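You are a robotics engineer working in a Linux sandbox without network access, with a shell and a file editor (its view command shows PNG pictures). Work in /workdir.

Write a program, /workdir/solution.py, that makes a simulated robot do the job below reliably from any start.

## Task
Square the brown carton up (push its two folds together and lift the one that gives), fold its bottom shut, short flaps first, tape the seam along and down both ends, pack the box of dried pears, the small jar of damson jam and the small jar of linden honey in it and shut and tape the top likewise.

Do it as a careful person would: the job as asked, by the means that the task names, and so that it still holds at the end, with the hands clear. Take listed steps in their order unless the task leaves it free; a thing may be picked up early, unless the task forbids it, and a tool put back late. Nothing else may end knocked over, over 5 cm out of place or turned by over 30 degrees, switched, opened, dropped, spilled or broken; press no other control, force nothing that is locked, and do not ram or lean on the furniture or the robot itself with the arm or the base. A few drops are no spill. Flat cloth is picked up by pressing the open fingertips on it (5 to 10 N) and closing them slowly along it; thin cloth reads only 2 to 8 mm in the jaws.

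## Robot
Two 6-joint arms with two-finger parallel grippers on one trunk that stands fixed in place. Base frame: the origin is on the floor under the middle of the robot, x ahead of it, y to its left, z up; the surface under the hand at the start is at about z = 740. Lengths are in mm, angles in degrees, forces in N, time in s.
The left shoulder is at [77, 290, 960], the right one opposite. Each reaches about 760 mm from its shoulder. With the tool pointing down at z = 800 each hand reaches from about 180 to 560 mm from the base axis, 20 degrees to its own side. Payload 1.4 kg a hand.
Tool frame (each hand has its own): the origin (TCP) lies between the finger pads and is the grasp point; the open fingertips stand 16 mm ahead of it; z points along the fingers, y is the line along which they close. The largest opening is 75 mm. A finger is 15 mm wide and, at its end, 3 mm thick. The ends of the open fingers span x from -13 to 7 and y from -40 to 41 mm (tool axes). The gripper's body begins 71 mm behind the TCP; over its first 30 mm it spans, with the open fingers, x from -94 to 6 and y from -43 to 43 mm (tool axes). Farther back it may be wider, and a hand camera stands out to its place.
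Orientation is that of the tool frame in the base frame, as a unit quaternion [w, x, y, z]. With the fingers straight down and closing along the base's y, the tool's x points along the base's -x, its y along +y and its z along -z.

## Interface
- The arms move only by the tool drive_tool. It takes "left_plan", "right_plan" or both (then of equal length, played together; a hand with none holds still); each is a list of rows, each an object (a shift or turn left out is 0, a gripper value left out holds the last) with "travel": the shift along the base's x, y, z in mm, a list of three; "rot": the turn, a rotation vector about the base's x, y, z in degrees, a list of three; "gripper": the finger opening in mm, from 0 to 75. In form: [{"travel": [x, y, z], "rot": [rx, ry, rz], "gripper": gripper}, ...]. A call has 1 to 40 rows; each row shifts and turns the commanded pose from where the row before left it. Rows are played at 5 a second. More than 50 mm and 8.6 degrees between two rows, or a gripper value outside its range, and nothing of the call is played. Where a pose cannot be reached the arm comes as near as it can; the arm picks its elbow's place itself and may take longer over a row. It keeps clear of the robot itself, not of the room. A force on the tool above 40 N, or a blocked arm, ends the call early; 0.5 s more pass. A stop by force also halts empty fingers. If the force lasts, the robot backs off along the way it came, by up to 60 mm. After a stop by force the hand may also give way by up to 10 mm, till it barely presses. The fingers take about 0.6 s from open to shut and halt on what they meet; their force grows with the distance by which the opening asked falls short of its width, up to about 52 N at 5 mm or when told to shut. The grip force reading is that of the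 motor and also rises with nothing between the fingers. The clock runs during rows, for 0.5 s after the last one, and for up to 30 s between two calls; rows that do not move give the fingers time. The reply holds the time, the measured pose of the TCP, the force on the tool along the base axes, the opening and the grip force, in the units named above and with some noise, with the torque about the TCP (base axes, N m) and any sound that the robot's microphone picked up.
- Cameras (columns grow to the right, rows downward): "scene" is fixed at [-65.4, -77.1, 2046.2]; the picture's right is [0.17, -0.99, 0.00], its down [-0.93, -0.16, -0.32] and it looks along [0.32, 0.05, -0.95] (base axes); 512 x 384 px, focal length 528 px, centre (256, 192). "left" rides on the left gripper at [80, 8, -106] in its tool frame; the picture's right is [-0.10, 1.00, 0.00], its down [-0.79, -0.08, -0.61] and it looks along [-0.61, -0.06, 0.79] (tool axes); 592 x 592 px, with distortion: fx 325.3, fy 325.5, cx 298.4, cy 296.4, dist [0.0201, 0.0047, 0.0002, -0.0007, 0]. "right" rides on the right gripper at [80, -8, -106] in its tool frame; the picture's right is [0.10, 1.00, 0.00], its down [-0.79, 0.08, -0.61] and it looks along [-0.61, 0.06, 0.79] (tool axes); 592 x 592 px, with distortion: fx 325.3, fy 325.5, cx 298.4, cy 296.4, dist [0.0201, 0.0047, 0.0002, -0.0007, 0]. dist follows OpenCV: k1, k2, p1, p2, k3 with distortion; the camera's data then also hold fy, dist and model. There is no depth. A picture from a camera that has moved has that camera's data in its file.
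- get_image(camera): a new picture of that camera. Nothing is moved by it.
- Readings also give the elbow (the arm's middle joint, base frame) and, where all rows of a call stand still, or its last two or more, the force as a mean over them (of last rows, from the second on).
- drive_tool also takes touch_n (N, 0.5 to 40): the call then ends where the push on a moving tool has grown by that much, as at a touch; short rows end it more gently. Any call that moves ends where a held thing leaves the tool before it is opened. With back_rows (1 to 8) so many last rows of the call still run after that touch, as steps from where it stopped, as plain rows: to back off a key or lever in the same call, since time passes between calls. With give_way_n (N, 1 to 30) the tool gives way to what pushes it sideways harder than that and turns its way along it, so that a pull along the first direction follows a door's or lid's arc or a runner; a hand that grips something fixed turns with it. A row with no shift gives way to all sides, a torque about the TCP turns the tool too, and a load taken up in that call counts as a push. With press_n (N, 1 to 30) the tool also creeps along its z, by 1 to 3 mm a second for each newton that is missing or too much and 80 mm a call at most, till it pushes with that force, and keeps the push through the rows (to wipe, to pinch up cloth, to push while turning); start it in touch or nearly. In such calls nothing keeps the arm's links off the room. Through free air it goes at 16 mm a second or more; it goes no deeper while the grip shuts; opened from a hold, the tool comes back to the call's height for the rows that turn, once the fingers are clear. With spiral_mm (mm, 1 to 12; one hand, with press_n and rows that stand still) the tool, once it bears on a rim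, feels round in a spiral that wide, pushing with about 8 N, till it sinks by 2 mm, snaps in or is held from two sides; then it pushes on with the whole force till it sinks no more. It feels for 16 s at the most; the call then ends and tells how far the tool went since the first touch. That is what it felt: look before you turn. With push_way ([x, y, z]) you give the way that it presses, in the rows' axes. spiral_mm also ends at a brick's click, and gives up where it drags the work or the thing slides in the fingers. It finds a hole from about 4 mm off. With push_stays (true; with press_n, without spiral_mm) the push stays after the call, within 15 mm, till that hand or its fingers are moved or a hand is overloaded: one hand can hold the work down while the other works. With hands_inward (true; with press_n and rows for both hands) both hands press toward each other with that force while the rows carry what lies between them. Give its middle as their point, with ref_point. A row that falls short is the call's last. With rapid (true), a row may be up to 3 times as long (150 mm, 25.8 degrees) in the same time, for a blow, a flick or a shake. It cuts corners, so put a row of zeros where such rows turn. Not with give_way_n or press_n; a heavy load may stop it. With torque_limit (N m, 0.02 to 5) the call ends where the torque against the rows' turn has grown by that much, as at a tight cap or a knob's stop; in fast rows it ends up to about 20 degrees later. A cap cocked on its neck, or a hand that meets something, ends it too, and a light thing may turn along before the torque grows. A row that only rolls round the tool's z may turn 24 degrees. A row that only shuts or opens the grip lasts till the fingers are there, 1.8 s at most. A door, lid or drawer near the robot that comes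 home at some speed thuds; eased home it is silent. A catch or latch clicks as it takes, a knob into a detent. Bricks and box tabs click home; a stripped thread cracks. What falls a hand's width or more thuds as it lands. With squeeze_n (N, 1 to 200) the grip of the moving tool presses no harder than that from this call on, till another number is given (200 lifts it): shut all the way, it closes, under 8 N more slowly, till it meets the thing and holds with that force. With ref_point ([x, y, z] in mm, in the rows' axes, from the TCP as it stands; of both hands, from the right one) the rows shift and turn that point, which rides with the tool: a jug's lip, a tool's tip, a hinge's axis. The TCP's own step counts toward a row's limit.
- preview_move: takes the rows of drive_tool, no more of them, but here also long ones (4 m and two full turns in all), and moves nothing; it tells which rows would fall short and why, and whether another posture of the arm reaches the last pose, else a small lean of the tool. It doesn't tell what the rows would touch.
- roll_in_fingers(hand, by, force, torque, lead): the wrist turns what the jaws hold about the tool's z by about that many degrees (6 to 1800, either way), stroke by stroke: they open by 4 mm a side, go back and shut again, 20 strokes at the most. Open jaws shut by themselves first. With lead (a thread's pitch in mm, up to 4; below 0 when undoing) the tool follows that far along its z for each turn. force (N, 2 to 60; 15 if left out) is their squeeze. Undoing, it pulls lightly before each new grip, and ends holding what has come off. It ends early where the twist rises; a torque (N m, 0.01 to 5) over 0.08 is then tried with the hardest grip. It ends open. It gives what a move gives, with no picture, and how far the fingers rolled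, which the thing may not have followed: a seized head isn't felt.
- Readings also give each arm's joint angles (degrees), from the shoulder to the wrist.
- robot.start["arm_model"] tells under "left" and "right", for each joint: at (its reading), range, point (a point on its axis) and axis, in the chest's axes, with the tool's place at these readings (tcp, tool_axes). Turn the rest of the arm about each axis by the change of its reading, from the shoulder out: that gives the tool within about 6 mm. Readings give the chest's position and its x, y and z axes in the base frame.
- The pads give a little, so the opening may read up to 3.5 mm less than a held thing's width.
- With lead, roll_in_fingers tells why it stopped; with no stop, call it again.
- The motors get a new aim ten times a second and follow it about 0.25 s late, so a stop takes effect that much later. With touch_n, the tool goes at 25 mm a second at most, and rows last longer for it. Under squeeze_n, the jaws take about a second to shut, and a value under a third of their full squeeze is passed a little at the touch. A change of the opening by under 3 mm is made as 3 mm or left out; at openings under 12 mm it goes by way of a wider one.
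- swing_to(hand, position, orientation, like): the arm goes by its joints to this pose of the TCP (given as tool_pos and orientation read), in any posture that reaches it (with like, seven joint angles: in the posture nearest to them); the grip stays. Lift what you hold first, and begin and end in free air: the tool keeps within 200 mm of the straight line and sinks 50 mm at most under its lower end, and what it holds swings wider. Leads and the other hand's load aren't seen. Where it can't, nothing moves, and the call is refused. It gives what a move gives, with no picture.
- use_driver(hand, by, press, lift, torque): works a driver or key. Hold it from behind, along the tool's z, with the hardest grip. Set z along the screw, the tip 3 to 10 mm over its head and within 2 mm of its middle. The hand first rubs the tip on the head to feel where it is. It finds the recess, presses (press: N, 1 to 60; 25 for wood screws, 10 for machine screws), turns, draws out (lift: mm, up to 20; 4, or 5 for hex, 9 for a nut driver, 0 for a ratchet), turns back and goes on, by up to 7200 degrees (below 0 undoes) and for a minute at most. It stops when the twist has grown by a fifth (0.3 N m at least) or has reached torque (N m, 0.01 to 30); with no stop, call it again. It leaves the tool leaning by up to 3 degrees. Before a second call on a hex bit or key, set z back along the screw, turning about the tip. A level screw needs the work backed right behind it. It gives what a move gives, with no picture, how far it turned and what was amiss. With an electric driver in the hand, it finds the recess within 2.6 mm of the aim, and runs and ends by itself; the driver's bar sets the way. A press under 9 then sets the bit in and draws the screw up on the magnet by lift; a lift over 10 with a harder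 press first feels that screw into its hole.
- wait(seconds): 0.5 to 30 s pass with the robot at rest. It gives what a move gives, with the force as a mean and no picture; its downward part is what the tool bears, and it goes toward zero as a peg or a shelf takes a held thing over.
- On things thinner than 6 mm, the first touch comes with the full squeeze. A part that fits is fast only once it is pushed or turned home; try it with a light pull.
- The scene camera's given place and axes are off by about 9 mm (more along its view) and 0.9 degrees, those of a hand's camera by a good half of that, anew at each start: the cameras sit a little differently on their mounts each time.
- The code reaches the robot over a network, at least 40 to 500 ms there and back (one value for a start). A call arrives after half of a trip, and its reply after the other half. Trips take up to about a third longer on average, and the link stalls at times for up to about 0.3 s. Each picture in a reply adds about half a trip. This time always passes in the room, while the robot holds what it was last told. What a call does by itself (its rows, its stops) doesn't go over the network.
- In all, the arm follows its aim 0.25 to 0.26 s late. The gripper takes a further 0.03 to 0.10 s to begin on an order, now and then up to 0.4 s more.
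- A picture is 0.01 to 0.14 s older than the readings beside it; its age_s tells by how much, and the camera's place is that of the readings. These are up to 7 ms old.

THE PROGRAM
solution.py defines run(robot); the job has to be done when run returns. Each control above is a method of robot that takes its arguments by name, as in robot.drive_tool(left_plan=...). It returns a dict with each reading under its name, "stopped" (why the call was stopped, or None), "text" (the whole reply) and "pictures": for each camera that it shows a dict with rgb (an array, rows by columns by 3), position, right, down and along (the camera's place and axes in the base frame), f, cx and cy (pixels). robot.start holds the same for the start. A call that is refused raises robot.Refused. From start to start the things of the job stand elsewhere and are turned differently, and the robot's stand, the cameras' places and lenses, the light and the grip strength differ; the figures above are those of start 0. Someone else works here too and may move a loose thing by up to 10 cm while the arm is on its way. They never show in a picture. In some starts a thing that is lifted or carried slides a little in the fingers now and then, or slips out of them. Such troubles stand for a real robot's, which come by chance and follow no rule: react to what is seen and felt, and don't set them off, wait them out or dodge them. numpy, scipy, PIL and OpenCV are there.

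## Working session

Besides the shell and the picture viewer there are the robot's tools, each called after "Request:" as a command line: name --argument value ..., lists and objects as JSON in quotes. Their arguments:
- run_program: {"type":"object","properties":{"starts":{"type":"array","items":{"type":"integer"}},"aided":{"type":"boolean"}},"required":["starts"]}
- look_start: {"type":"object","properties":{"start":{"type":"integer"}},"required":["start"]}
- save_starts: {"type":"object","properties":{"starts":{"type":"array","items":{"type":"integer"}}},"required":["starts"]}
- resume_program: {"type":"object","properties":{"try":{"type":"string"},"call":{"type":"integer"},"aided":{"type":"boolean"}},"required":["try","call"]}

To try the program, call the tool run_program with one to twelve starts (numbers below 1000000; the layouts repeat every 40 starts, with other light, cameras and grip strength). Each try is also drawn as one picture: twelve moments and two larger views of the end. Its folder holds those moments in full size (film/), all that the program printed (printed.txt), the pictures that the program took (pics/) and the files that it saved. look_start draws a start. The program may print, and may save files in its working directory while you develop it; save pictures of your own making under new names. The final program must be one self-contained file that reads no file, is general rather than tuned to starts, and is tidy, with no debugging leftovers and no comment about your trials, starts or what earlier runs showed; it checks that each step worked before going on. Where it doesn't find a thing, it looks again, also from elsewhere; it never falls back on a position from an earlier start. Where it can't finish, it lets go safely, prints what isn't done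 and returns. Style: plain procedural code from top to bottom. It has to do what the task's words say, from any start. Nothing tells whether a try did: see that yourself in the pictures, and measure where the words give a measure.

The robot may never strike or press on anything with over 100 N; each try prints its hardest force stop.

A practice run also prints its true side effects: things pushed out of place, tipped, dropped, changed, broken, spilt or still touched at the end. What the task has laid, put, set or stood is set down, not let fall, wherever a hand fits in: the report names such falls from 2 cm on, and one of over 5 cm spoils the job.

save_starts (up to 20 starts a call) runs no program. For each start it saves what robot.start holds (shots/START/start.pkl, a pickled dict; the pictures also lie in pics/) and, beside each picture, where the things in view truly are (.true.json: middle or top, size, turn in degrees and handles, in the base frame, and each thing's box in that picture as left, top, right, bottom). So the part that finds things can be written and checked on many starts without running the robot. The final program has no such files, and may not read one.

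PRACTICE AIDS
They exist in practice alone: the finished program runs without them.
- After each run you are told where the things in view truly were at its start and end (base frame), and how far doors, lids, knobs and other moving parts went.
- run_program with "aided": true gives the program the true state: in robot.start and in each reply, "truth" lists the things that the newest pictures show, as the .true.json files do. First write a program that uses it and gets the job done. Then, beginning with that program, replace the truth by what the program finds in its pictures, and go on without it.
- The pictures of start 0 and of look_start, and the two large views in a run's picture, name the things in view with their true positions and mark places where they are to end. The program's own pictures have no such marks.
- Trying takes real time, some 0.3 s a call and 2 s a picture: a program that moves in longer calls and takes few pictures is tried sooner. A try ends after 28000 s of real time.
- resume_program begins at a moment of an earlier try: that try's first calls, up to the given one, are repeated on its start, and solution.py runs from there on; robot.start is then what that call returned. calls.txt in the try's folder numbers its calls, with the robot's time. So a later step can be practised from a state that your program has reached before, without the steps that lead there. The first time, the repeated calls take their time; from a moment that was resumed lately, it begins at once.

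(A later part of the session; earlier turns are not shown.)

```bash
cd /workdir; cat dev/b.py dev/c.py
```

```text
# ---------------------------------------------------------------- cameras

def arm_solids(hand, own):
    """The arm's parts as convex solids; to its own camera, only those ahead of it."""
    arm = ARM[hand]
    solids = placed(gripper_solids(arm["gap"]) + ([] if own else [MOTOR, BOOM]), arm["p"], arm["R"])
    if not own:
        points, cube = links(hand, arm["q"])[0] + arm["shift"], block((-40, 40), (-40, 40), (-40, 40))
        solids += [np.vstack([points[i] + cube, points[i + 1] + cube]) for i in (1, 2, 3)]
    return solids


def pixels(view, points):
    """Columns, rows and depths of points in a view."""
    local = (points - view["place"]) @ view["axes"]
    depth = local[..., 2]
    return view["centre"] + view["f"] * local[..., :2] / np.maximum(depth, 10)[..., None], depth


def outline(view, solids, corner=(0, 0), size=None):
    """The pixels that convex solids cover in a view, or in a part of it."""
    mask = np.zeros(size or view["rgb"].shape[:2], np.uint8)
    for solid in solids:
        spots, depth = pixels(view, solid)
        if depth.max() > 10:
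            cv2.fillConvexPoly(mask, cv2.convexHull(np.int32((spots - corner) * 16)), 1, shift=4)
    return mask


def camera_pose(shot):
    """Where a hand's camera truly was, given its place by the readings and the arm's state then."""
    hand, motors = shot["camera"], shot["motors"]
    p0, R0 = pose_for(hand, motors)
    p, R = true_pose(hand, motors + shot["bend"] + ARM[hand]["zero"])
    mount = ARM[hand]["mount"]
    return p + R @ (R0.T @ (shot["told"][0] - p0) + mount[:3]), R @ twist(mount[3:]) @ R0.T @ shot["told"][1]


def aim_view(view):
    """Set a view's true pose, and the pixels in it that the arms do not hide."""
    view["place"], view["axes"] = camera_pose(view) if view["camera"] in ARM else view["told"]
    hidden = outline(view, [solid for hand in ARM for solid in arm_solids(hand, hand == view["camera"])])
    view["open"] = (cv2.dilate(hidden, np.ones((13, 13), np.uint8)) == 0) & view["rgb"].any(axis=2)


def take(robot, camera):
    """A picture, freed of distortion, with its camera's data."""
    picture = robot.get_image(camera=camera)["pictures"][camera]
    f, centre, rgb = picture["f"], vec(picture["cx"], picture["cy"]), np.ascontiguousarray(picture["rgb"])
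    if "dist" in picture:
        lens, plain = (vec((f, 0, centre[0]), (0, fy, centre[1]), (0, 0, 1)) for fy in (picture["fy"], f))
        rgb = cv2.undistort(rgb, lens, vec(*picture["dist"]), None, plain)
    axes = Rotation.from_matrix(np.column_stack([picture[k] for k in ("right", "down", "along")])).as_matrix()
    view = {"camera": camera, "rgb": rgb, "f": f, "centre": centre, "told": (vec(*picture["position"]), axes)}
    if camera in ARM:
        arm = ARM[camera]
        view.update(motors=arm["motors"], bend=arm["q"] - arm["motors"] - arm["zero"])
    aim_view(view)
    return view


def matches(views):
    """Pairs of sight lines, in their cameras' axes, that show the same detail in two views."""
    sift, found, pairs = cv2.SIFT_create(1500, contrastThreshold=0.02), [], []
    for view in views:
        mask = cv2.erode(np.uint8(view["open"]), np.ones((25, 25), np.uint8))
        keys, traits = sift.detectAndCompute(cv2.cvtColor(view["rgb"], cv2.COLOR_RGB2GRAY), mask)
        spots = (vec(*[key.pt for key in keys]).reshape(-1, 2) - view["centre"]) / view["f"]
        found.append((spots, np.sqrt(traits / traits.sum(1, keepdims=True)) if keys else None))
    for i, j in itertools.combinations(range(len(views)), 2):
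        if min(len(found[i][0]), len(found[j][0])) < 12:
            continue
        apart = 1 - found[i][1] @ found[j][1].T
        best, two = apart.argmin(1), np.partition(apart, 1, axis=1)
        good = (two[:, 0] < 0.56 * two[:, 1]) & (apart.argmin(0)[best] == np.arange(len(best)))
        u, v = found[i][0][good], found[j][0][best[good]]
        agree = cv2.findEssentialMat(u, v, np.eye(3), cv2.RANSAC, 0.999, 0.003)[1] if len(u) >= 12 else None
        if agree is not None and np.count_nonzero(agree) >= 12:
            kept = np.flatnonzero(agree)
            pairs += [(i, j, unit([*u[k], 1]), unit([*v[k], 1])) for k in kept[::1 + len(kept) // 60]]
    return [np.array(column) for column in zip(*pairs)]


def set_errors(errors):
    """Put in each arm's joint zeros, shift and camera mount; a hand that points down ahead reads nearly true."""
    ahead = vec(-10, 20, 85, 75, 90, -10)
    for hand, own in zip(ARM, errors.reshape(2, 15)):
        ARM[hand].update(zero=own[:6], mount=own[9:])
        ARM[hand]["shift"] = own[6:9] + pose_for(hand, ahead)[0] - pose_for(hand, ahead + give(hand, ahead)[0])[0]


def calibrate(views, pairs, touches=()):
    """Find the arms' errors that make paired sight lines meet, and put touching fingertips on the table.

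    Gives the points where the lines meet, or None if they do not."""
    if not pairs or len(pairs[0]) < 200:
        return None
    first, second, u0, v0 = pairs
    usual = np.tile([0.2, 0.2, 0.2, 3, 3, 3, 2.5, 2.5, 2.5, 3.5, 3.5, 3.5, 0.35, 0.35, 0.35], 2)

    def lines(x):
        set_errors(x * usual)
        places, axes = (np.array(column) for column in zip(*map(camera_pose, views)))
        u, v = np.einsum("nij,nj->ni", axes[first], u0), np.einsum("nij,nj->ni", axes[second], v0)
        base, normal = places[second] - places[first], np.cross(u, v)
        miss = 325 * (normal * base).sum(1) / np.sqrt((np.cross(base, u) ** 2 + np.cross(base, v) ** 2).sum(1))
        spread = (normal ** 2).sum(1)
        return miss, spread, places[first] + u * ((np.cross(base, v) * normal).sum(1) / spread)[:, None]

    def costs(x, blur):
        miss = lines(x)[0] / blur
        tips = [true_pose(hand, q + ARM[hand]["zero"]) for hand, q in touches]
        heights = [(p + R @ TIP)[2] - TABLE for p, R in tips]
        return np.r_[np.sign(miss) * np.sqrt(np.log1p(miss ** 2) * 600 / len(miss)), 1.5 * np.array(heights), x]

    x = np.zeros(30)
    for blur in (10, 3, 1):
        x = least_squares(costs, x, args=(blur,), max_nfev=12).x
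    miss, spread, points = lines(x)
    return points[(np.abs(miss) < 1) & (spread > 0.04)] if np.median(np.abs(miss)) < 0.7 else None


# ---------------------------------------------------------------- finding things

BOARD = 3.7
LID = [drum(22.5, 60, 72)]
PEARS = [block((-50, 50), (-22.5, 22.5), (0, 60))]
GOODS = {"box of dried pears": ("green", PEARS), "jar of damson jam": ("red", LID), "jar of linden honey": ("yellow", LID)}
GUN = [block((-153, -23), (-29, -7), (14, 44)), drum(38, 53, 54) + vec(38, 7.5, 0)]  # its red handle and hub
ROOM = {"white": {}, "clear": TABLE + 130}


def ramp(value, low, high):
    return np.clip((value - low) / (high - low), 0, 1)


def hues(view):
    """For each pixel: red against green, green against blue, and brightness, as logarithms."""
    level = np.log(cv2.GaussianBlur(np.float32(view["rgb"]), (0, 0), 0.8) + 8)
    return np.dstack([level[..., 0] - level[..., 1], level[..., 1] - level[..., 2], level[..., 1]])


def sample(view, image, points):
    """An image's values at the pixels of some points, and which of these the view shows."""
    spots, depth = pixels(view, points)
    rows, columns = view["open"].shape
    c, r = np.int32(spots[..., 0].clip(0, columns - 1) + 0.5), np.int32(spots[..., 1].clip(0, rows - 1) + 0.5)
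    return image[r, c], view["open"][r, c] & (depth > 30) & (c % (columns - 1) > 0) & (r % (rows - 1) > 0)


def table_grid(z):
    x, y = np.mgrid[140:800:4.0, -800:560:4.0]
    return np.dstack([x, y, np.full_like(x, z)])


def balance(views):
    """Note the hue that the bare table has in each camera."""
    for camera in {view["camera"] for view in views}:
        samples = [sample(view, hues(view), table_grid(TABLE)[55:110, 80:280]) for view in views if view["camera"] == camera]
        seen = np.vstack([values[shown & (values[..., 2] < 5.5)] for values, shown in samples])
        seen = seen[np.argsort(seen[:, 0] + seen[:, 1])]
        ROOM["white"][camera] = np.median(seen[len(seen) // 8:len(seen) * 3 // 8], axis=0)


def tint(view, colour):
    """How surely each pixel has a colour, from 0 to 1."""
    a, b, light = np.moveaxis(hues(view) - ROOM["white"][view["camera"]], 2, 0)
    if colour == "card":
        return ramp(a + b, 0.14, 0.28) * ramp(a, 0.03, 0.09) * ramp(a - b, 0.35, 0.2)
    if colour == "tape":
        return ramp(a + b, 0.65, 0.85) * ramp(a, 0.2, 0.3) * ramp(a - b, 0.3, 0.1)
    if colour == "green":
        return ramp(b - a, 0.15, 0.3) * ramp(-a - 0.15 * b, -0.02, 0.03)
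    if colour == "red":
        return ramp(a - b, 0.15, 0.45)
    if colour == "yellow":
        return ramp(b - 2 * a, 0.1, 0.25) * ramp(b, 0.2, 0.4) * ramp(a + 0.15 * b, -0.02, 0.03)
    return ramp(np.hypot(a, b), 0.22, 0.14) * ramp(light, -1.0, -0.7)


def plan_view(views, colour, z):
    """A map of the level z: above 0 where the views agree that it has the colour, below 0 where they deny it."""
    grid, votes, count = table_grid(z), 0, 0.5
    for view in views:
        values, shown = sample(view, tint(view, colour), grid)
        votes, count = votes + shown * (2 * values - 1), count + shown
    return np.float32(votes / count)


def on_table(solids, pose):
    return placed(solids, vec(pose[0], pose[1], TABLE), turn(UP, pose[2]))


def spot_of(pose, offset=(0, 0, 0)):
    """A point given in the axes of a thing that lies at a pose (x, y, turn) on the table."""
    return vec(pose[0], pose[1], TABLE) + turn(UP, pose[2]) @ offset


def search(views, colour, solids, turns, allowed):
    """The rough pose on the table where these solids of a colour fit best; `allowed` picks among places."""
    votes = plan_view(views, colour, TABLE + max(solid[:, 2].max() for solid in solids) - 4)
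    grid, best = table_grid(TABLE), []
    for angle in turns:
        stamp = np.zeros((121, 121), np.float32)
        for solid in placed(solids, 0, turn(UP, angle)):
            cv2.fillConvexPoly(stamp, cv2.convexHull(np.int32(solid[:, 1::-1] * 4 + 960)), 1, shift=4)
        ring = cv2.dilate(stamp, np.ones((15, 15))) - cv2.dilate(stamp, np.ones((7, 7)))
        score = cv2.filter2D(votes, -1, stamp / stamp.sum()) - cv2.filter2D(votes.clip(0), -1, ring / ring.sum())
        score[~allowed(grid)] = -9
        best.append((score.max(), *grid.reshape(-1, 3)[score.argmax(), :2], angle))
    return vec(*max(best)[1:])


def fit(views, colour, shape, guess, steps):
    """Vary a shape's numbers until its outline covers a colour best; gives them and the share of it with that colour."""
    x, crops = vec(*guess), []
    reach = (np.vstack(shape(x))[:, None] + block((-50, 50), (-50, 50), (-10, 30))).reshape(-1, 3)
    for view in views:
        c, r, width, height = cv2.boundingRect(outline(view, [reach]))
        if width > 10 and height > 10:
            sure, shown = (np.float32(image[r:r + height, c:c + width]) for image in (tint(view, colour), view["open"]))
            around = cv2.blur(sure * shown, (25, 25)) / (cv2.blur(shown, (25, 25)) + 1e-3)
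            crops.append((view, (c, r), np.dstack([(sure - 0.15 - 0.7 * around) * shown, sure * shown, shown])))

    def cover(x):
        solids, total = shape(x), np.zeros(3)
        for view, corner, layers in crops:
            mask = outline(view, solids, corner, layers.shape[:2])
            total += np.array(cv2.mean(layers, mask)[:3]) * cv2.countNonZero(mask)
        return total

    ways = np.diag(steps)[np.flatnonzero(steps)]
    for scale in (1.5, -1, 0.5):
        simplex = scale * np.eye(len(ways) + 1, len(ways), -1)
        x = x + minimize(lambda y: -cover(x + y @ ways)[0], simplex[0], method="Nelder-Mead",
                         options={"initial_simplex": simplex, "xatol": 0.05, "fatol": np.inf, "maxfev": 400}).x @ ways
    best = cover(x)
    return x, best[1] / (best[2] + 30)


def carton_solids(corner=90, upper=(0, 0, 0, 0), lower=(0, 0, 0, 0)):
    """The carton's walls and flaps round its middle, x along the seam and z through the tube.

    `corner` is the angle between the walls; the flaps' angles go round from the long one at -y."""
    lean = 70 * turn(UP, corner) @ X
    corners, solids = [-100 * X - lean, 100 * X - lean, 100 * X + lean, -100 * X + lean], []
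    for i in range(4):
        a, b, half = corners[i], corners[(i + 1) % 4], (50.5, 46.5)[i % 2]
        along = unit(b - a)
        out = vec(along[1], -along[0], 0)
        solids.append(a + block((0, length(b - a)), (0, BOARD), (-half, half)) @ [along, out, UP])
        for end, angle in ((UP, np.radians(upper[i])), (-UP, np.radians(lower[i]))):
            axes = [along, out * np.cos(angle) + end * np.sin(angle), end * np.cos(angle) - out * np.sin(angle)]
            solids.append(a + half * end + block((2, length(b - a) - 2), (0, BOARD), (0, 70)) @ axes)
    return solids


def lying_solids(corner):
    """The open tube on a long wall, round the middle of that wall's underside."""
    R = turn(X, 90)
    return placed(carton_solids(corner), R @ turn(UP, corner) @ X * 70 + BOARD * UP, R)


FLAT = placed(lying_solids(2), -70 * X, np.eye(3))


def near(point, distance):
    return lambda grid: np.hypot(grid[..., 0] - point[0], grid[..., 1] - point[1]) < distance


def inside_table(points, rim):
    x, y = points[..., 0], points[..., 1]
    return (x > ROOM["near"] + rim) & (y > ROOM["right"] + rim) & (y < ROOM["left"] - rim)


def against_table(view):
    """The view without the pixels that look past the table at the floor, which may be as brown as the card."""
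    sights = np.dstack([(np.indices(view["open"].shape[::-1]).T - view["centre"]) / view["f"], view["open"] * 0 + 1]) @ view["axes"].T
    ends = view["place"] + sights * (TABLE - view["place"][2]) / sights[..., 2:].clip(-9, -0.05)
    return dict(view, open=view["open"] & (inside_table(ends, 4) | (sights[..., 2] > -0.4)))


def find_flat(views):
    """The pose of the flat carton; its x leads from the end with the short wall on top to that with the long one."""
    views = [against_table(view) for view in views]
    guess = search(views, "card", FLAT, range(0, 180, 5), lambda grid: inside_table(grid, 30))
    pose, share = fit(views, "card", lambda x: on_table(FLAT, x), guess, (6, 6, 2))
    if share < 0.8:
        return None
    slits = []
    for end in (-1, 1):
        strip = block(30 * end + np.arange(-12, 13), np.r_[-110:-55:4, 58:112:4], (11,))
        light = [sample(view, hues(view)[..., 2], on_table([strip], pose)[0].reshape(25, -1, 3)) for view in views]
        slits.append(np.hstack([(values - values.mean(0))[:, shown.all(0)] for values, shown in light] + [np.zeros((25, 1))]).mean(1).min())
    return vec(pose[0], pose[1], wrap(pose[2] + (0 if slits[0] < slits[1] else 180)))


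def find_gun(views):
    guess = search(views, "red", GUN, range(0, 360, 6), lambda grid: inside_table(grid, 40))
    pose, share = fit(views, "red", lambda x: on_table(GUN, x), guess, (5, 5, 3))
    return vec(pose[0], pose[1], wrap(pose[2])) if share > 0.6 else None


def find_good(views, name, allowed=None):
    """The pose of one of the things to be packed, anywhere on the table unless `allowed` says where."""
    colour, solids = GOODS[name]

    def anywhere(grid):
        on_gun = near(spot_of(ROOM["gun"], 30 * X), 80)(grid) | near(spot_of(ROOM["gun"], -90 * X), 80)(grid)
        return inside_table(grid, 0) & ~on_gun & (allowed(grid) if allowed else True)

    turns = range(0, 180, 10) if solids is PEARS else (0,)
    guess = search(views, colour, solids, turns, anywhere)
    pose, share = fit(views, colour, lambda x: on_table(solids, x), guess, (5, 5, 5 if solids is PEARS else 0))
    return pose if share > 0.5 else None


def find_edges(views, points):
    """Note the table's near and side edges, and how far ahead the foot of what stands at its back begins."""
    bare, grid = plan_view(views, "table", TABLE) > 0, table_grid(TABLE)
    first = max([0, *np.flatnonzero(bare[:70, 75:275].mean(1) < 0.12) + 1])
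    ROOM["near"] = grid[first, 0, 0]
    beyond = grid[0, bare[first:].sum(0) < 8, 1]
    ROOM["left"], ROOM["right"] = min([*beyond[beyond > 250], 500.0]), max([*beyond[beyond < -450], -800.0])
    x, y, z = points.T
    tall = (x > 480) & (np.abs(y + 100) < 400) & (z > TABLE + 90) & (z < TABLE + 280)
    ROOM["back"] = np.percentile((x - 0.65 * (z - TABLE))[tall], 10) if tall.sum() > 10 else 700.0


def find_lying(views, guess, corner):
    """The pose of the tube that lies on a long wall, and the angle between its walls."""
    views = [against_table(view) for view in views]
    fits = [fit(views, "card", lambda x: on_table(lying_solids(x[3]), x), (*guess, start), (8, 8, 3, 6)) for start in corner]
    x, share = max(fits, key=lambda found: found[1])
    return (x[:3], x[3]) if share > 0.8 else None


def standing_solids(flaps, upright, corner=90):
    """The carton on its shut bottom, or bottom up on the edges of its open top flaps."""
    return placed(carton_solids(corner, flaps, (90 * upright,) * 4), (54.2 if upright else 120.5) * UP, np.eye(3))


def find_standing(views, guess, flaps, upright):
    """The pose of the standing carton, the angle between its walls, and the angles of its upper flaps."""
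    def shape(x):
        return on_table(standing_solids(x[4:].clip(-40, 90), upright, x[3]), x)

    views, shear = [against_table(view) for view in views], 0 if upright else 4
    x, share = fit(views, "card", shape, (*guess, 90, *flaps), (12, 12, 5, shear, 0, 0, 0, 0))
    x, share = fit(views, "card", shape, x, (0, 0, 0, 0, 10, 10, 10, 10))
    x, share = fit(views, "card", shape, x, (3, 3, 2, shear, 0, 0, 0, 0))
    return (x[:3], x[3], x[4:]) if share > 0.8 else None
```

```bash
cd /workdir; cat dev/d.py
```

```text
# ---------------------------------------------------------------- looking round

SURVEY = [((300, 150, 985), (-15, 85, 0)), ((430, 190, 930), (0, 75, 25)), ((400, 150, 890), (-20, 40, 0)),
          ((450, 230, 960), (-45, 45, -90)), ((330, 200, 920), (-50, 55, -40)), ((440, 400, 970), (-55, 60, -20)),
          ((400, 300, 900), (-30, 35, 55)), ((330, 370, 990), (0, 83, 0))]
HEAVE = 4 * UP                                       # a light push, in N


def around(best, low, high, step=8):
    """Values between two limits, those nearest to the best one first."""
    return sorted(np.r_[np.arange(best, low - 1, -step), np.arange(best + step, high + 1, step)], key=lambda v: abs(v - best))


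def outward(hand, point):
    """The level way from a hand's shoulder to a point."""
    return vec(point[0] - 60, point[1] - 300 * SIDE[hand], 0)


def first_fit(hand, options, need=6):
    """The first of some lists of waypoints that the hand reaches with room to spare, else the best of them."""
    best = None
    for option in options:
        spare = margin(hand, *option)
        if spare > need:
            return option
        if best is None or spare > best[0]:
            best = (spare, option)
    if best is None or best[0] < -3:
        raise Trouble("the %s hand finds no way to its work" % hand)
    return best[1]


def raised(hand, w, height, grip=None):
    """The waypoint with the fingertips at a height at least, and leaned as far as the arm needs for that."""
    tip = w["p"] + w["R"] @ TIP
    across = np.cross(UP, outward(hand, tip))
    return first_fit(hand, ([at(vec(*tip[:2], max(height, tip[2])), turn(across, -lean) @ w["R"], grip)]
                            for lean in around(0, -25, 70, 5)))[0]


def over_to(hand, w, height):
    """Waypoints that go up to a height, across, and down to w."""
    up = raised(hand, ARM[hand]["goal"], height)
    return [up] + swing(hand, raised(hand, w, height, w["grip"]), up) + [w]


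def travel(robot, height=TABLE + 220, exact=True, **goals):
    for hand in goals:
        ARM[hand]["bias"] = np.zeros(6)
    go(robot, **{hand: over_to(hand, w, height) for hand, w in goals.items()}, speed=220, spin=42, exact=exact)


def resting(hand):
    return at(vec(300, 340 * SIDE[hand], TABLE + 240), tool(5 * SIDE[hand], 70))


def rest(robot, *hands):
    travel(robot, exact=False, **{hand: resting(hand) for hand in hands})


def viewing(hand, target, distance, slope, aside=0):
    """A waypoint from which the hand's camera looks down at a target; where the hand must roll, its fingers go outward."""
    heading, sight = bearing(outward(hand, target)) + aside, turn(Y, 24)
    return first_fit(hand, ([at(target, tool(heading, dip, -roll * SIDE[hand]) @ sight, 75, spot=vec(80, 0, -106) + far * sight[2])]
                            for dip in around(slope, 10, 85, 6) for roll in range(0, 106, 15)
                            for far in (distance, distance + 50, distance - 50)))[0]


def look(robot, target, distance, slope, hands=None, aside=0, height=TABLE + 220):
    """Pictures of a target from the given hands, or else from those on its side while the other one rests."""
    goals = {} if hands else {hand: resting(hand) for hand in ARM}
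    hands = hands or [hand for hand, s in SIDE.items() if target[1] * s > -170]
    for hand in hands:
        goals[hand] = viewing(hand, target + 40 * (len(hands) - 1) * SIDE[hand] * Y, distance, slope, aside)
    travel(robot, height, False, **goals)
    pause(robot, 0.7)
    return [take(robot, hand) for hand in hands]


def look_round(robot, swerve=0):
    """Pictures of the whole table from many postures of both arms."""
    views = []
    rest(robot, *ARM)
    for point, (heading, dip, roll) in SURVEY:
        go(robot, **{hand: swing(hand, at(vec(1, s, 1) * point, tool(heading * s + swerve, dip, roll * s), 0))
                     for hand, s in SIDE.items()}, speed=240, spin=42)
        pause(robot, 0.7)
        views += [take(robot, hand) for hand in ARM]
    return views


def footprint(name, pose):
    """Discs (x, y, radius) that cover a thing on the table."""
    discs = {"gun": [(-130, -18, 28), (-80, -18, 28), (-30, -20, 35), (38, 8, 56), (120, -35, 45)],
             "box of dried pears": [(-30, 0, 30), (0, 0, 27), (30, 0, 30)]}.get(name, [(0, 0, 27)])
    return np.array([(*spot_of(pose, (x, y, 0))[:2], radius) for x, y, radius in discs])


def room_round(discs, but=None):
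    """The least gap between some discs and the loose things that are known to be on the table."""
    others = np.vstack([footprint(name, ROOM[name]) for name in (*GOODS, "gun") if name != but and ROOM.get(name) is not None]
                       + [(0, 0, 0)])
    return (np.linalg.norm(discs[:, None, :2] - others[:, :2], axis=2) - discs[:, None, 2] - others[:, 2]).min()


def hand_room(w, but=None):
    """The least gap between the low parts of a hand at a waypoint and the loose things."""
    points = np.vstack(placed(gripper_solids(w["grip"] or 0) + [BOOM], w["p"], w["R"]))
    low = points[points[:, 2] < TABLE + 82]
    return room_round(low * vec(1, 1, 0) + 4 * UP, but) if len(low) else np.inf


def touch_table(robot, views):
    """Put both hands' fingertips lightly on bare spots of the table; gives the joint angles there."""
    bare = cv2.erode(np.uint8(plan_view(views, "table", TABLE) > 0), np.ones((13, 13), np.uint8)) > 0
    goals, touches = {}, {}
    for hand, s in SIDE.items():
        spots = sorted(table_grid(TABLE)[::4, ::4][bare[::4, ::4]], key=lambda p: length(p - vec(400, 200 * s, TABLE)))
        options = ([at(p, tool(bearing(outward(hand, p)), 90), 0)] for p in spots if p[1] * s > 60 and inside_table(p, 25))
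        goals[hand] = first_fit(hand, (option for option in options if hand_room(option[0]) > 20))[0]
    travel(robot, TABLE + 130, **{hand: moved(w, 20 * UP, 0) for hand, w in goals.items()})
    for depth in (0, 5, 10, 15, 20):
        if len(touches) < 2:
            go(robot, **{hand: moved(w, -depth * UP, push=-HEAVE) for hand, w in goals.items() if hand not in touches}, speed=30)
            pause(robot, 0.5)
            touches.update({hand: arm["q"] - arm["zero"] for hand, arm in ARM.items() if where(hand)[2] > TABLE - depth - 1})
    go(robot, **{hand: moved(w, 130 * UP) for hand, w in goals.items()})
    rest(robot, *ARM)
    return list(touches.items())


def find_all(views, points):
    find_edges(views, points)
    ROOM["gun"], ROOM["flat"] = find_gun(views), find_flat(views)
    if ROOM["gun"] is None or ROOM["flat"] is None:
        return False
    ROOM.update({name: find_good(views, name) for name in GOODS})
    return all(ROOM[name] is not None for name in GOODS)


def recalibrate(robot, views, pairs, touches=()):
    points = calibrate(views, pairs, touches)
    if points is None:
        set_errors(np.zeros(30))
    pause(robot, 0.5)
    for hand, arm in ARM.items():
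        arm["goal"] = at(where(hand), arm["R"])
    for view in views:
        view["place"], view["axes"] = camera_pose(view)
    return points is not None and find_all(views, points)


def survey(robot):
    """Learn the arms' errors, and find the table, the carton, the things to be packed and the tape gun."""
    views = []
    for swerve in (0, -15, 15):
        views = views[-16:] + look_round(robot, swerve)
        balance(views)
        pairs = matches(views)
        if recalibrate(robot, views, pairs) and recalibrate(robot, views, pairs, touch_table(robot, views)):
            ROOM["home"] = ROOM["gun"]
            ROOM["work"] = min(max(405, ROOM["near"] + 85), ROOM["back"] - 165)
            return
    raise Trouble("the carton, the tape gun or a thing to be packed was not found")


# ---------------------------------------------------------------- picking and putting

def find(views, name, allowed=None):
    return find_gun(views) if name == "gun" else find_good(views, name, allowed)


def seek(robot, name):
    """Look for a thing that is not where it was, first round that place and then all over the table."""
    seen = find(look(robot, spot_of(ROOM[name]), 380, 55, ("right" if name == "gun" else "left",)), name)
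    for target in (vec(400, 200, TABLE), vec(550, 50, TABLE), vec(330, -50, TABLE), vec(450, -350, TABLE)):
        if seen is None:
            seen = find(look(robot, target, 420, 43), name)
    if seen is None:
        raise Trouble("the %s was not found again" % name)
    ROOM[name] = seen


def backed(w, distance, grip=None):
    return moved(w, -distance * w["R"] @ UP, grip)


def grasp_at(pose, point, R, pad):
    """A grasp that puts the tool's point `pad` on a point of a thing; the waypoint's spot is the thing's foot."""
    return at(spot_of(pose), R, 75, spot=pad + R.T @ (spot_of(pose) - spot_of(pose, point)))


def carried(grasp, pose, goal, lift=0, grip=None):
    """The waypoint that puts a thing, taken at a pose with this grasp, at another pose."""
    return at(spot_of(goal, lift * UP), turn(UP, goal[2] - pose[2]) @ grasp["R"], grip, spot=grasp["spot"])


def choose_grasp(hand, name, grasps):
    """The first grasp that the hand can reach clear of other things, or None."""
    for w in grasps:
        if margin(hand, w, backed(w, 60), moved(w, 25 * UP)) > 5 and min(hand_room(x, name) for x in (w, backed(w, 60, 75))) > 3:
            return w
    return None


def pick(robot, hand, name, grasps, width, squeeze):
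    """Take hold of a thing after a last look at it; gives the grasp, or None if none is within reach."""
    for _ in range(7):
        planned = choose_grasp(hand, name, grasps(ROOM[name]))
        if planned is None:
            return None
        travel(robot, ROOM["clear"], **{hand: backed(planned, 60, 75)})
        seen = find([take(robot, hand)], name, near(ROOM[name], 130))
        if seen is None:
            seek(robot, name)
            continue
        ROOM[name] = seen
        w = min(grasps(seen), key=lambda w: length(turn_between(w["R"], planned["R"])) + length(w["p"] - planned["p"]))
        if length(w["p"] - planned["p"]) > 12 or length(turn_between(w["R"], planned["R"])) > 8:
            continue
        go(robot, **{hand: backed(w, 30, 75)}, speed=80, exact=True)
        go(robot, **{hand: w}, speed=50, exact=True)
        if abs(grip(robot, hand, 0, squeeze) - width) < 5:
            return w
        grip(robot, hand, 75)
        go(robot, **{hand: backed(w, 60)}, speed=80)
    raise Trouble("the %s could not be taken hold of" % name)


def let_go(robot, hand, opening):
    w = ARM[hand]["goal"]
    ARM[hand]["load"] = (0, TIP)
    go(robot, **{hand: moved(w)})
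    grip(robot, hand, opening)
    go(robot, **{hand: backed(w, 50)}, speed=70)


def loose_grasps(name, pose):
    """Ways to take one of the goods with the left hand, the steepest first."""
    ahead = bearing(outward("left", pose))
    if GOODS[name][1] is LID:
        return [grasp_at(pose, 66 * UP, tool(ahead + aside, dip), vec(-1, 0, 5))
                for dip in around(90, 26, 122) for aside in (0, 30, -30, 60, -60)]
    return [grasp_at(pose, 47 * UP, tool(pose[2] + end, dip), vec(0, 0, 0)) for dip in around(90, 50, 122) for end in (0, 180)]


def parked(name, pose, spare=0):
    """Whether a thing is out of the way of the work, and near enough to be taken from straight above."""
    discs = footprint(name, pose)
    return ((discs[:, 1] - discs[:, 2]).min() > 205 + spare and abs(length(outward("left", pose)) - 345) < 115 - spare
            and room_round(discs, name) > 14 + spare)


def ways_to_park(name, grasp):
    """Waypoints that take a held thing to free places at the left."""
    pose = ROOM[name]
    spots = sorted(block(range(290, 520, 8), range(240, 410, 8), (0,)), key=lambda p: length(p[:2] - (300, 400)))
    gaps = (45, 24) if ROOM["near"] < 250 else (24,)
    for gap, (x, y, _), aside in itertools.product(gaps, spots, (0, 30, -30, 60, -60)):
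        goal = vec(x, y, pose[2] + bearing(outward("left", (x, y))) - bearing(outward("left", pose)) + aside)
        discs = footprint(name, goal)
        if inside_table(discs, 32).all() and room_round(discs, name) > gap and parked(name, goal, 9):
            course = np.linspace(pose, goal, 15)
            low = min(min(room_round(footprint(name, p), name), hand_room(carried(grasp, pose, p, 15, 46), name)) for p in course) > 20
            path = [carried(grasp, pose, p, 25 if low else 95) for p in course[::7]] + [carried(grasp, pose, goal, 12)]
            if min(hand_room(backed(carried(grasp, pose, goal), d, 65), name) for d in (0, 50)) > 8:
                yield path


def pull_nearer(robot, name):
    """Draw the box nearer with a fingertip on its top, mostly along its length so that it does not tip."""
    seek(robot, name)
    pose = ROOM[name]
    ahead = outward("left", pose)
    along, across = (-np.sign(way @ ahead) * way for way in turn(UP, pose[2]).T[:2])

    def options():
        for end, far, aside in itertools.product((along, -along), (100, 60), (40, 20)):
            pull = far * (end * np.cos(np.radians(aside)) + across * np.sin(np.radians(aside)))
            top = spot_of(pose, 60 * UP) + 12 * end - 17 * across
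            if pull @ unit(ahead) < -20 and min(room_round(footprint(name, pose + t * pull), name) for t in (0.3, 0.6, 1)) > 12:
                paths = ([at(top + shift, tool(bearing(ahead), dip, roll), 0) for shift in (15 * UP, 0 * UP, pull)]
                         for dip in range(70, 20, -7) for roll in (-90, 90))
                yield from (path for path in paths if min(hand_room(w, name) for w in path) > 8)

    above, on, end = first_fit("left", options())
    travel(robot, ROOM["clear"], left=above)
    go(robot, left=[moved(on, push=-HEAVE), moved(end, push=-HEAVE), end, moved(end, 40 * UP)], speed=45)
    ROOM[name] = pose + end["p"] - on["p"]
    seek(robot, name)


def park(robot, name):
    """Move one of the goods to the left, out of the way."""
    for _ in range(7):
        if parked(name, ROOM[name]):
            return
        grasp = pick(robot, "left", name, lambda pose: loose_grasps(name, pose), 44, 25 if GOODS[name][1] is LID else 12)
        if grasp is None:
            if GOODS[name][1] is LID:
                break
            pull_nearer(robot, name)
            continue
        path = first_fit("left", ways_to_park(name, grasp), 4)
        ARM["left"]["load"] = (1.3, grasp["spot"])
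        go(robot, left=path, speed=100, exact=True)
        go(robot, left=moved(path[-1], -14 * UP), speed=30)
        let_go(robot, "left", 68)
        foot = path[-1]["p"] + path[-1]["R"] @ grasp["spot"]
        ROOM[name] = vec(*foot[:2], ROOM[name][2])
        seen = find([take(robot, "left")], name, near(foot, 60))
        if seen is None:
            seek(robot, name)
        else:
            ROOM[name] = seen
    raise Trouble("the %s could not be moved out of the way" % name)


# ---------------------------------------------------------------- squaring the carton up

def look_flat(robot):
    for aside in (0, 25, -25):
        seen = find_flat(look(robot, spot_of(ROOM["flat"]), 380, 43, aside=aside, height=TABLE + 130))
        if seen is not None:
            ROOM["flat"] = seen
            return seen
    raise Trouble("the flat carton was not found again")


def dragging(path, force):
    """The path with a push along it, to overcome friction."""
    return path[:1] + [dict(b, push=b["push"] + force * (b["p"] - a["p"]) / (length(b["p"] - a["p"]) + 0.5)) for a, b in zip(path, path[1:])]


def lay_out(robot):
    """Slide the flat carton under two fingertips until it lies between the arms; gives its lowest wall's pose."""
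    goal = vec(min(max(400, ROOM["near"] + 65), ROOM["back"] - 140), -105, -90)
    for attempt in range(7):
        pose = look_flat(robot)
        error = vec(*(goal - pose)[:2], wrap(goal[2] - pose[2]))
        if length(error[:2]) < 15 + 3 * attempt and abs(error[2]) < 4 + attempt:
            return vec(*spot_of(pose, -70 * X)[:2], pose[2])
        step = np.clip(error[2], -50, 50)
        course = np.linspace(pose, (*goal[:2], pose[2] + step), 7)
        for p in course[1:]:
            p[0] -= max(0, np.vstack(on_table(FLAT, p))[:, 0].max() - ROOM["back"] + 15)
        arm_of = (115 * turn(UP, -pose[2] - step / 2) @ Y).clip((-115, -95, 0), (115, 95, 0))
        paths = {hand: first_fit(hand, ([at(spot_of(p, s * arm_of + 9 * UP), tool(p[2] - pose[2] - step / 2 - s * inward, dip), 0, -HEAVE)
                                         for p in course] for dip in around(74, 26, 98) for inward in (35, 55, 15)))
                 for hand, s in SIDE.items()}
        travel(robot, TABLE + 130, **{hand: moved(path[0], 20 * UP, 0) for hand, path in paths.items()})
        go(robot, **{hand: dragging(path, 2.5) + [moved(path[-1]), moved(path[-1], 30 * UP)] for hand, path in paths.items()}, speed=55, spin=15)
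    raise Trouble("the flat carton could not be slid into place")


def fold_hands(pose, angle, force, holder="left", away=0, up=0):
    """One fingertip at the tube's fold on the table, the other at the fold across from it, lifted by an angle."""
    a = turn(UP, pose[2]) @ X * SIDE[holder]
    far = turn(UP, pose[2]) @ Y
    low = spot_of(pose) - 103 * a + 2 * UP
    high = spot_of(pose) + 100 * a + 2 * UP + 142 * (a * np.cos(np.radians(angle)) + UP * np.sin(np.radians(angle)))
    slope, lean = np.interp(angle, (60, 110), (1, 0.65)), np.interp(angle, (20, 100), (0, 0.2))
    return {holder: at(low - away * a + up * UP, frame(a - slope * UP, -far), 0, force * a - UP * (up == 0)),
            "right" if holder == "left" else "left":
                at(high + away * a + up * UP, frame(0.18 * a - UP + lean * far, -far), 0, force * unit(low - high))}


def both(robot, *steps, **how):
    return go(robot, **{hand: [step[hand] for step in steps] for hand in ARM}, **how)


def square_up(robot):
    """Push the flat carton's folds together and lift one, on past square, so that it springs back to square."""
    pose, corner, hardest = lay_out(robot), 2, 24
    for _ in range(7):
        holder, start = ("left", corner) if corner < 90 else ("right", 180 - corner)
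        travel(robot, TABLE + (130 if corner < 10 else 200), **fold_hands(pose, start - 2, 0, holder, 18, 12))
        both(robot, fold_hands(pose, start - 2, 0, holder, 12), fold_hands(pose, start - 2, 0, holder), speed=30)
        if corner < 20:
            both(robot, *[fold_hands(pose, angle, force) for angle, force in
                          ((0, 6), (6, 6), (7, hardest), (7, hardest), (7, hardest), (12, 0.8 * hardest), (20, 12), (30, 7), (42, 4))], speed=30)
        if length(where("left") - where("right")) > 332:
            hardest = min(hardest + 3, 30)
            both(robot, fold_hands(pose, 3, 4), fold_hands(pose, 0, 0), fold_hands(pose, 0, 0, away=20, up=5), speed=40)
        else:
            angles = np.linspace(max(start, 50), 134, 8)
            both(robot, *[fold_hands(pose, angle, 2, holder) for angle in angles], speed=45)
            pause(robot, 5)
            both(robot, *[fold_hands(pose, angle, 0, holder) for angle in np.linspace(134, 78, 5)],
                 fold_hands(pose, 78, 0, holder, 35, 10), speed=45)
        pose, corner = look_lying(robot, pose)
        print('corner',pose,corner,tr())
        if 76 < corner < 100:
            return pose
        if corner < 20:
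            ROOM["flat"] = vec(*spot_of(pose, 70 * X)[:2], pose[2])
            pose = lay_out(robot)
    raise Trouble("the carton could not be squared up")


def look_lying(robot, guess):
    for aside in (0, 20, -20):
        seen = find_lying(look(robot, spot_of(guess, 50 * UP), 400, 42, aside=aside), guess, (85, 10))
        if seen:
            return seen
    raise Trouble("the carton was not found again")
```

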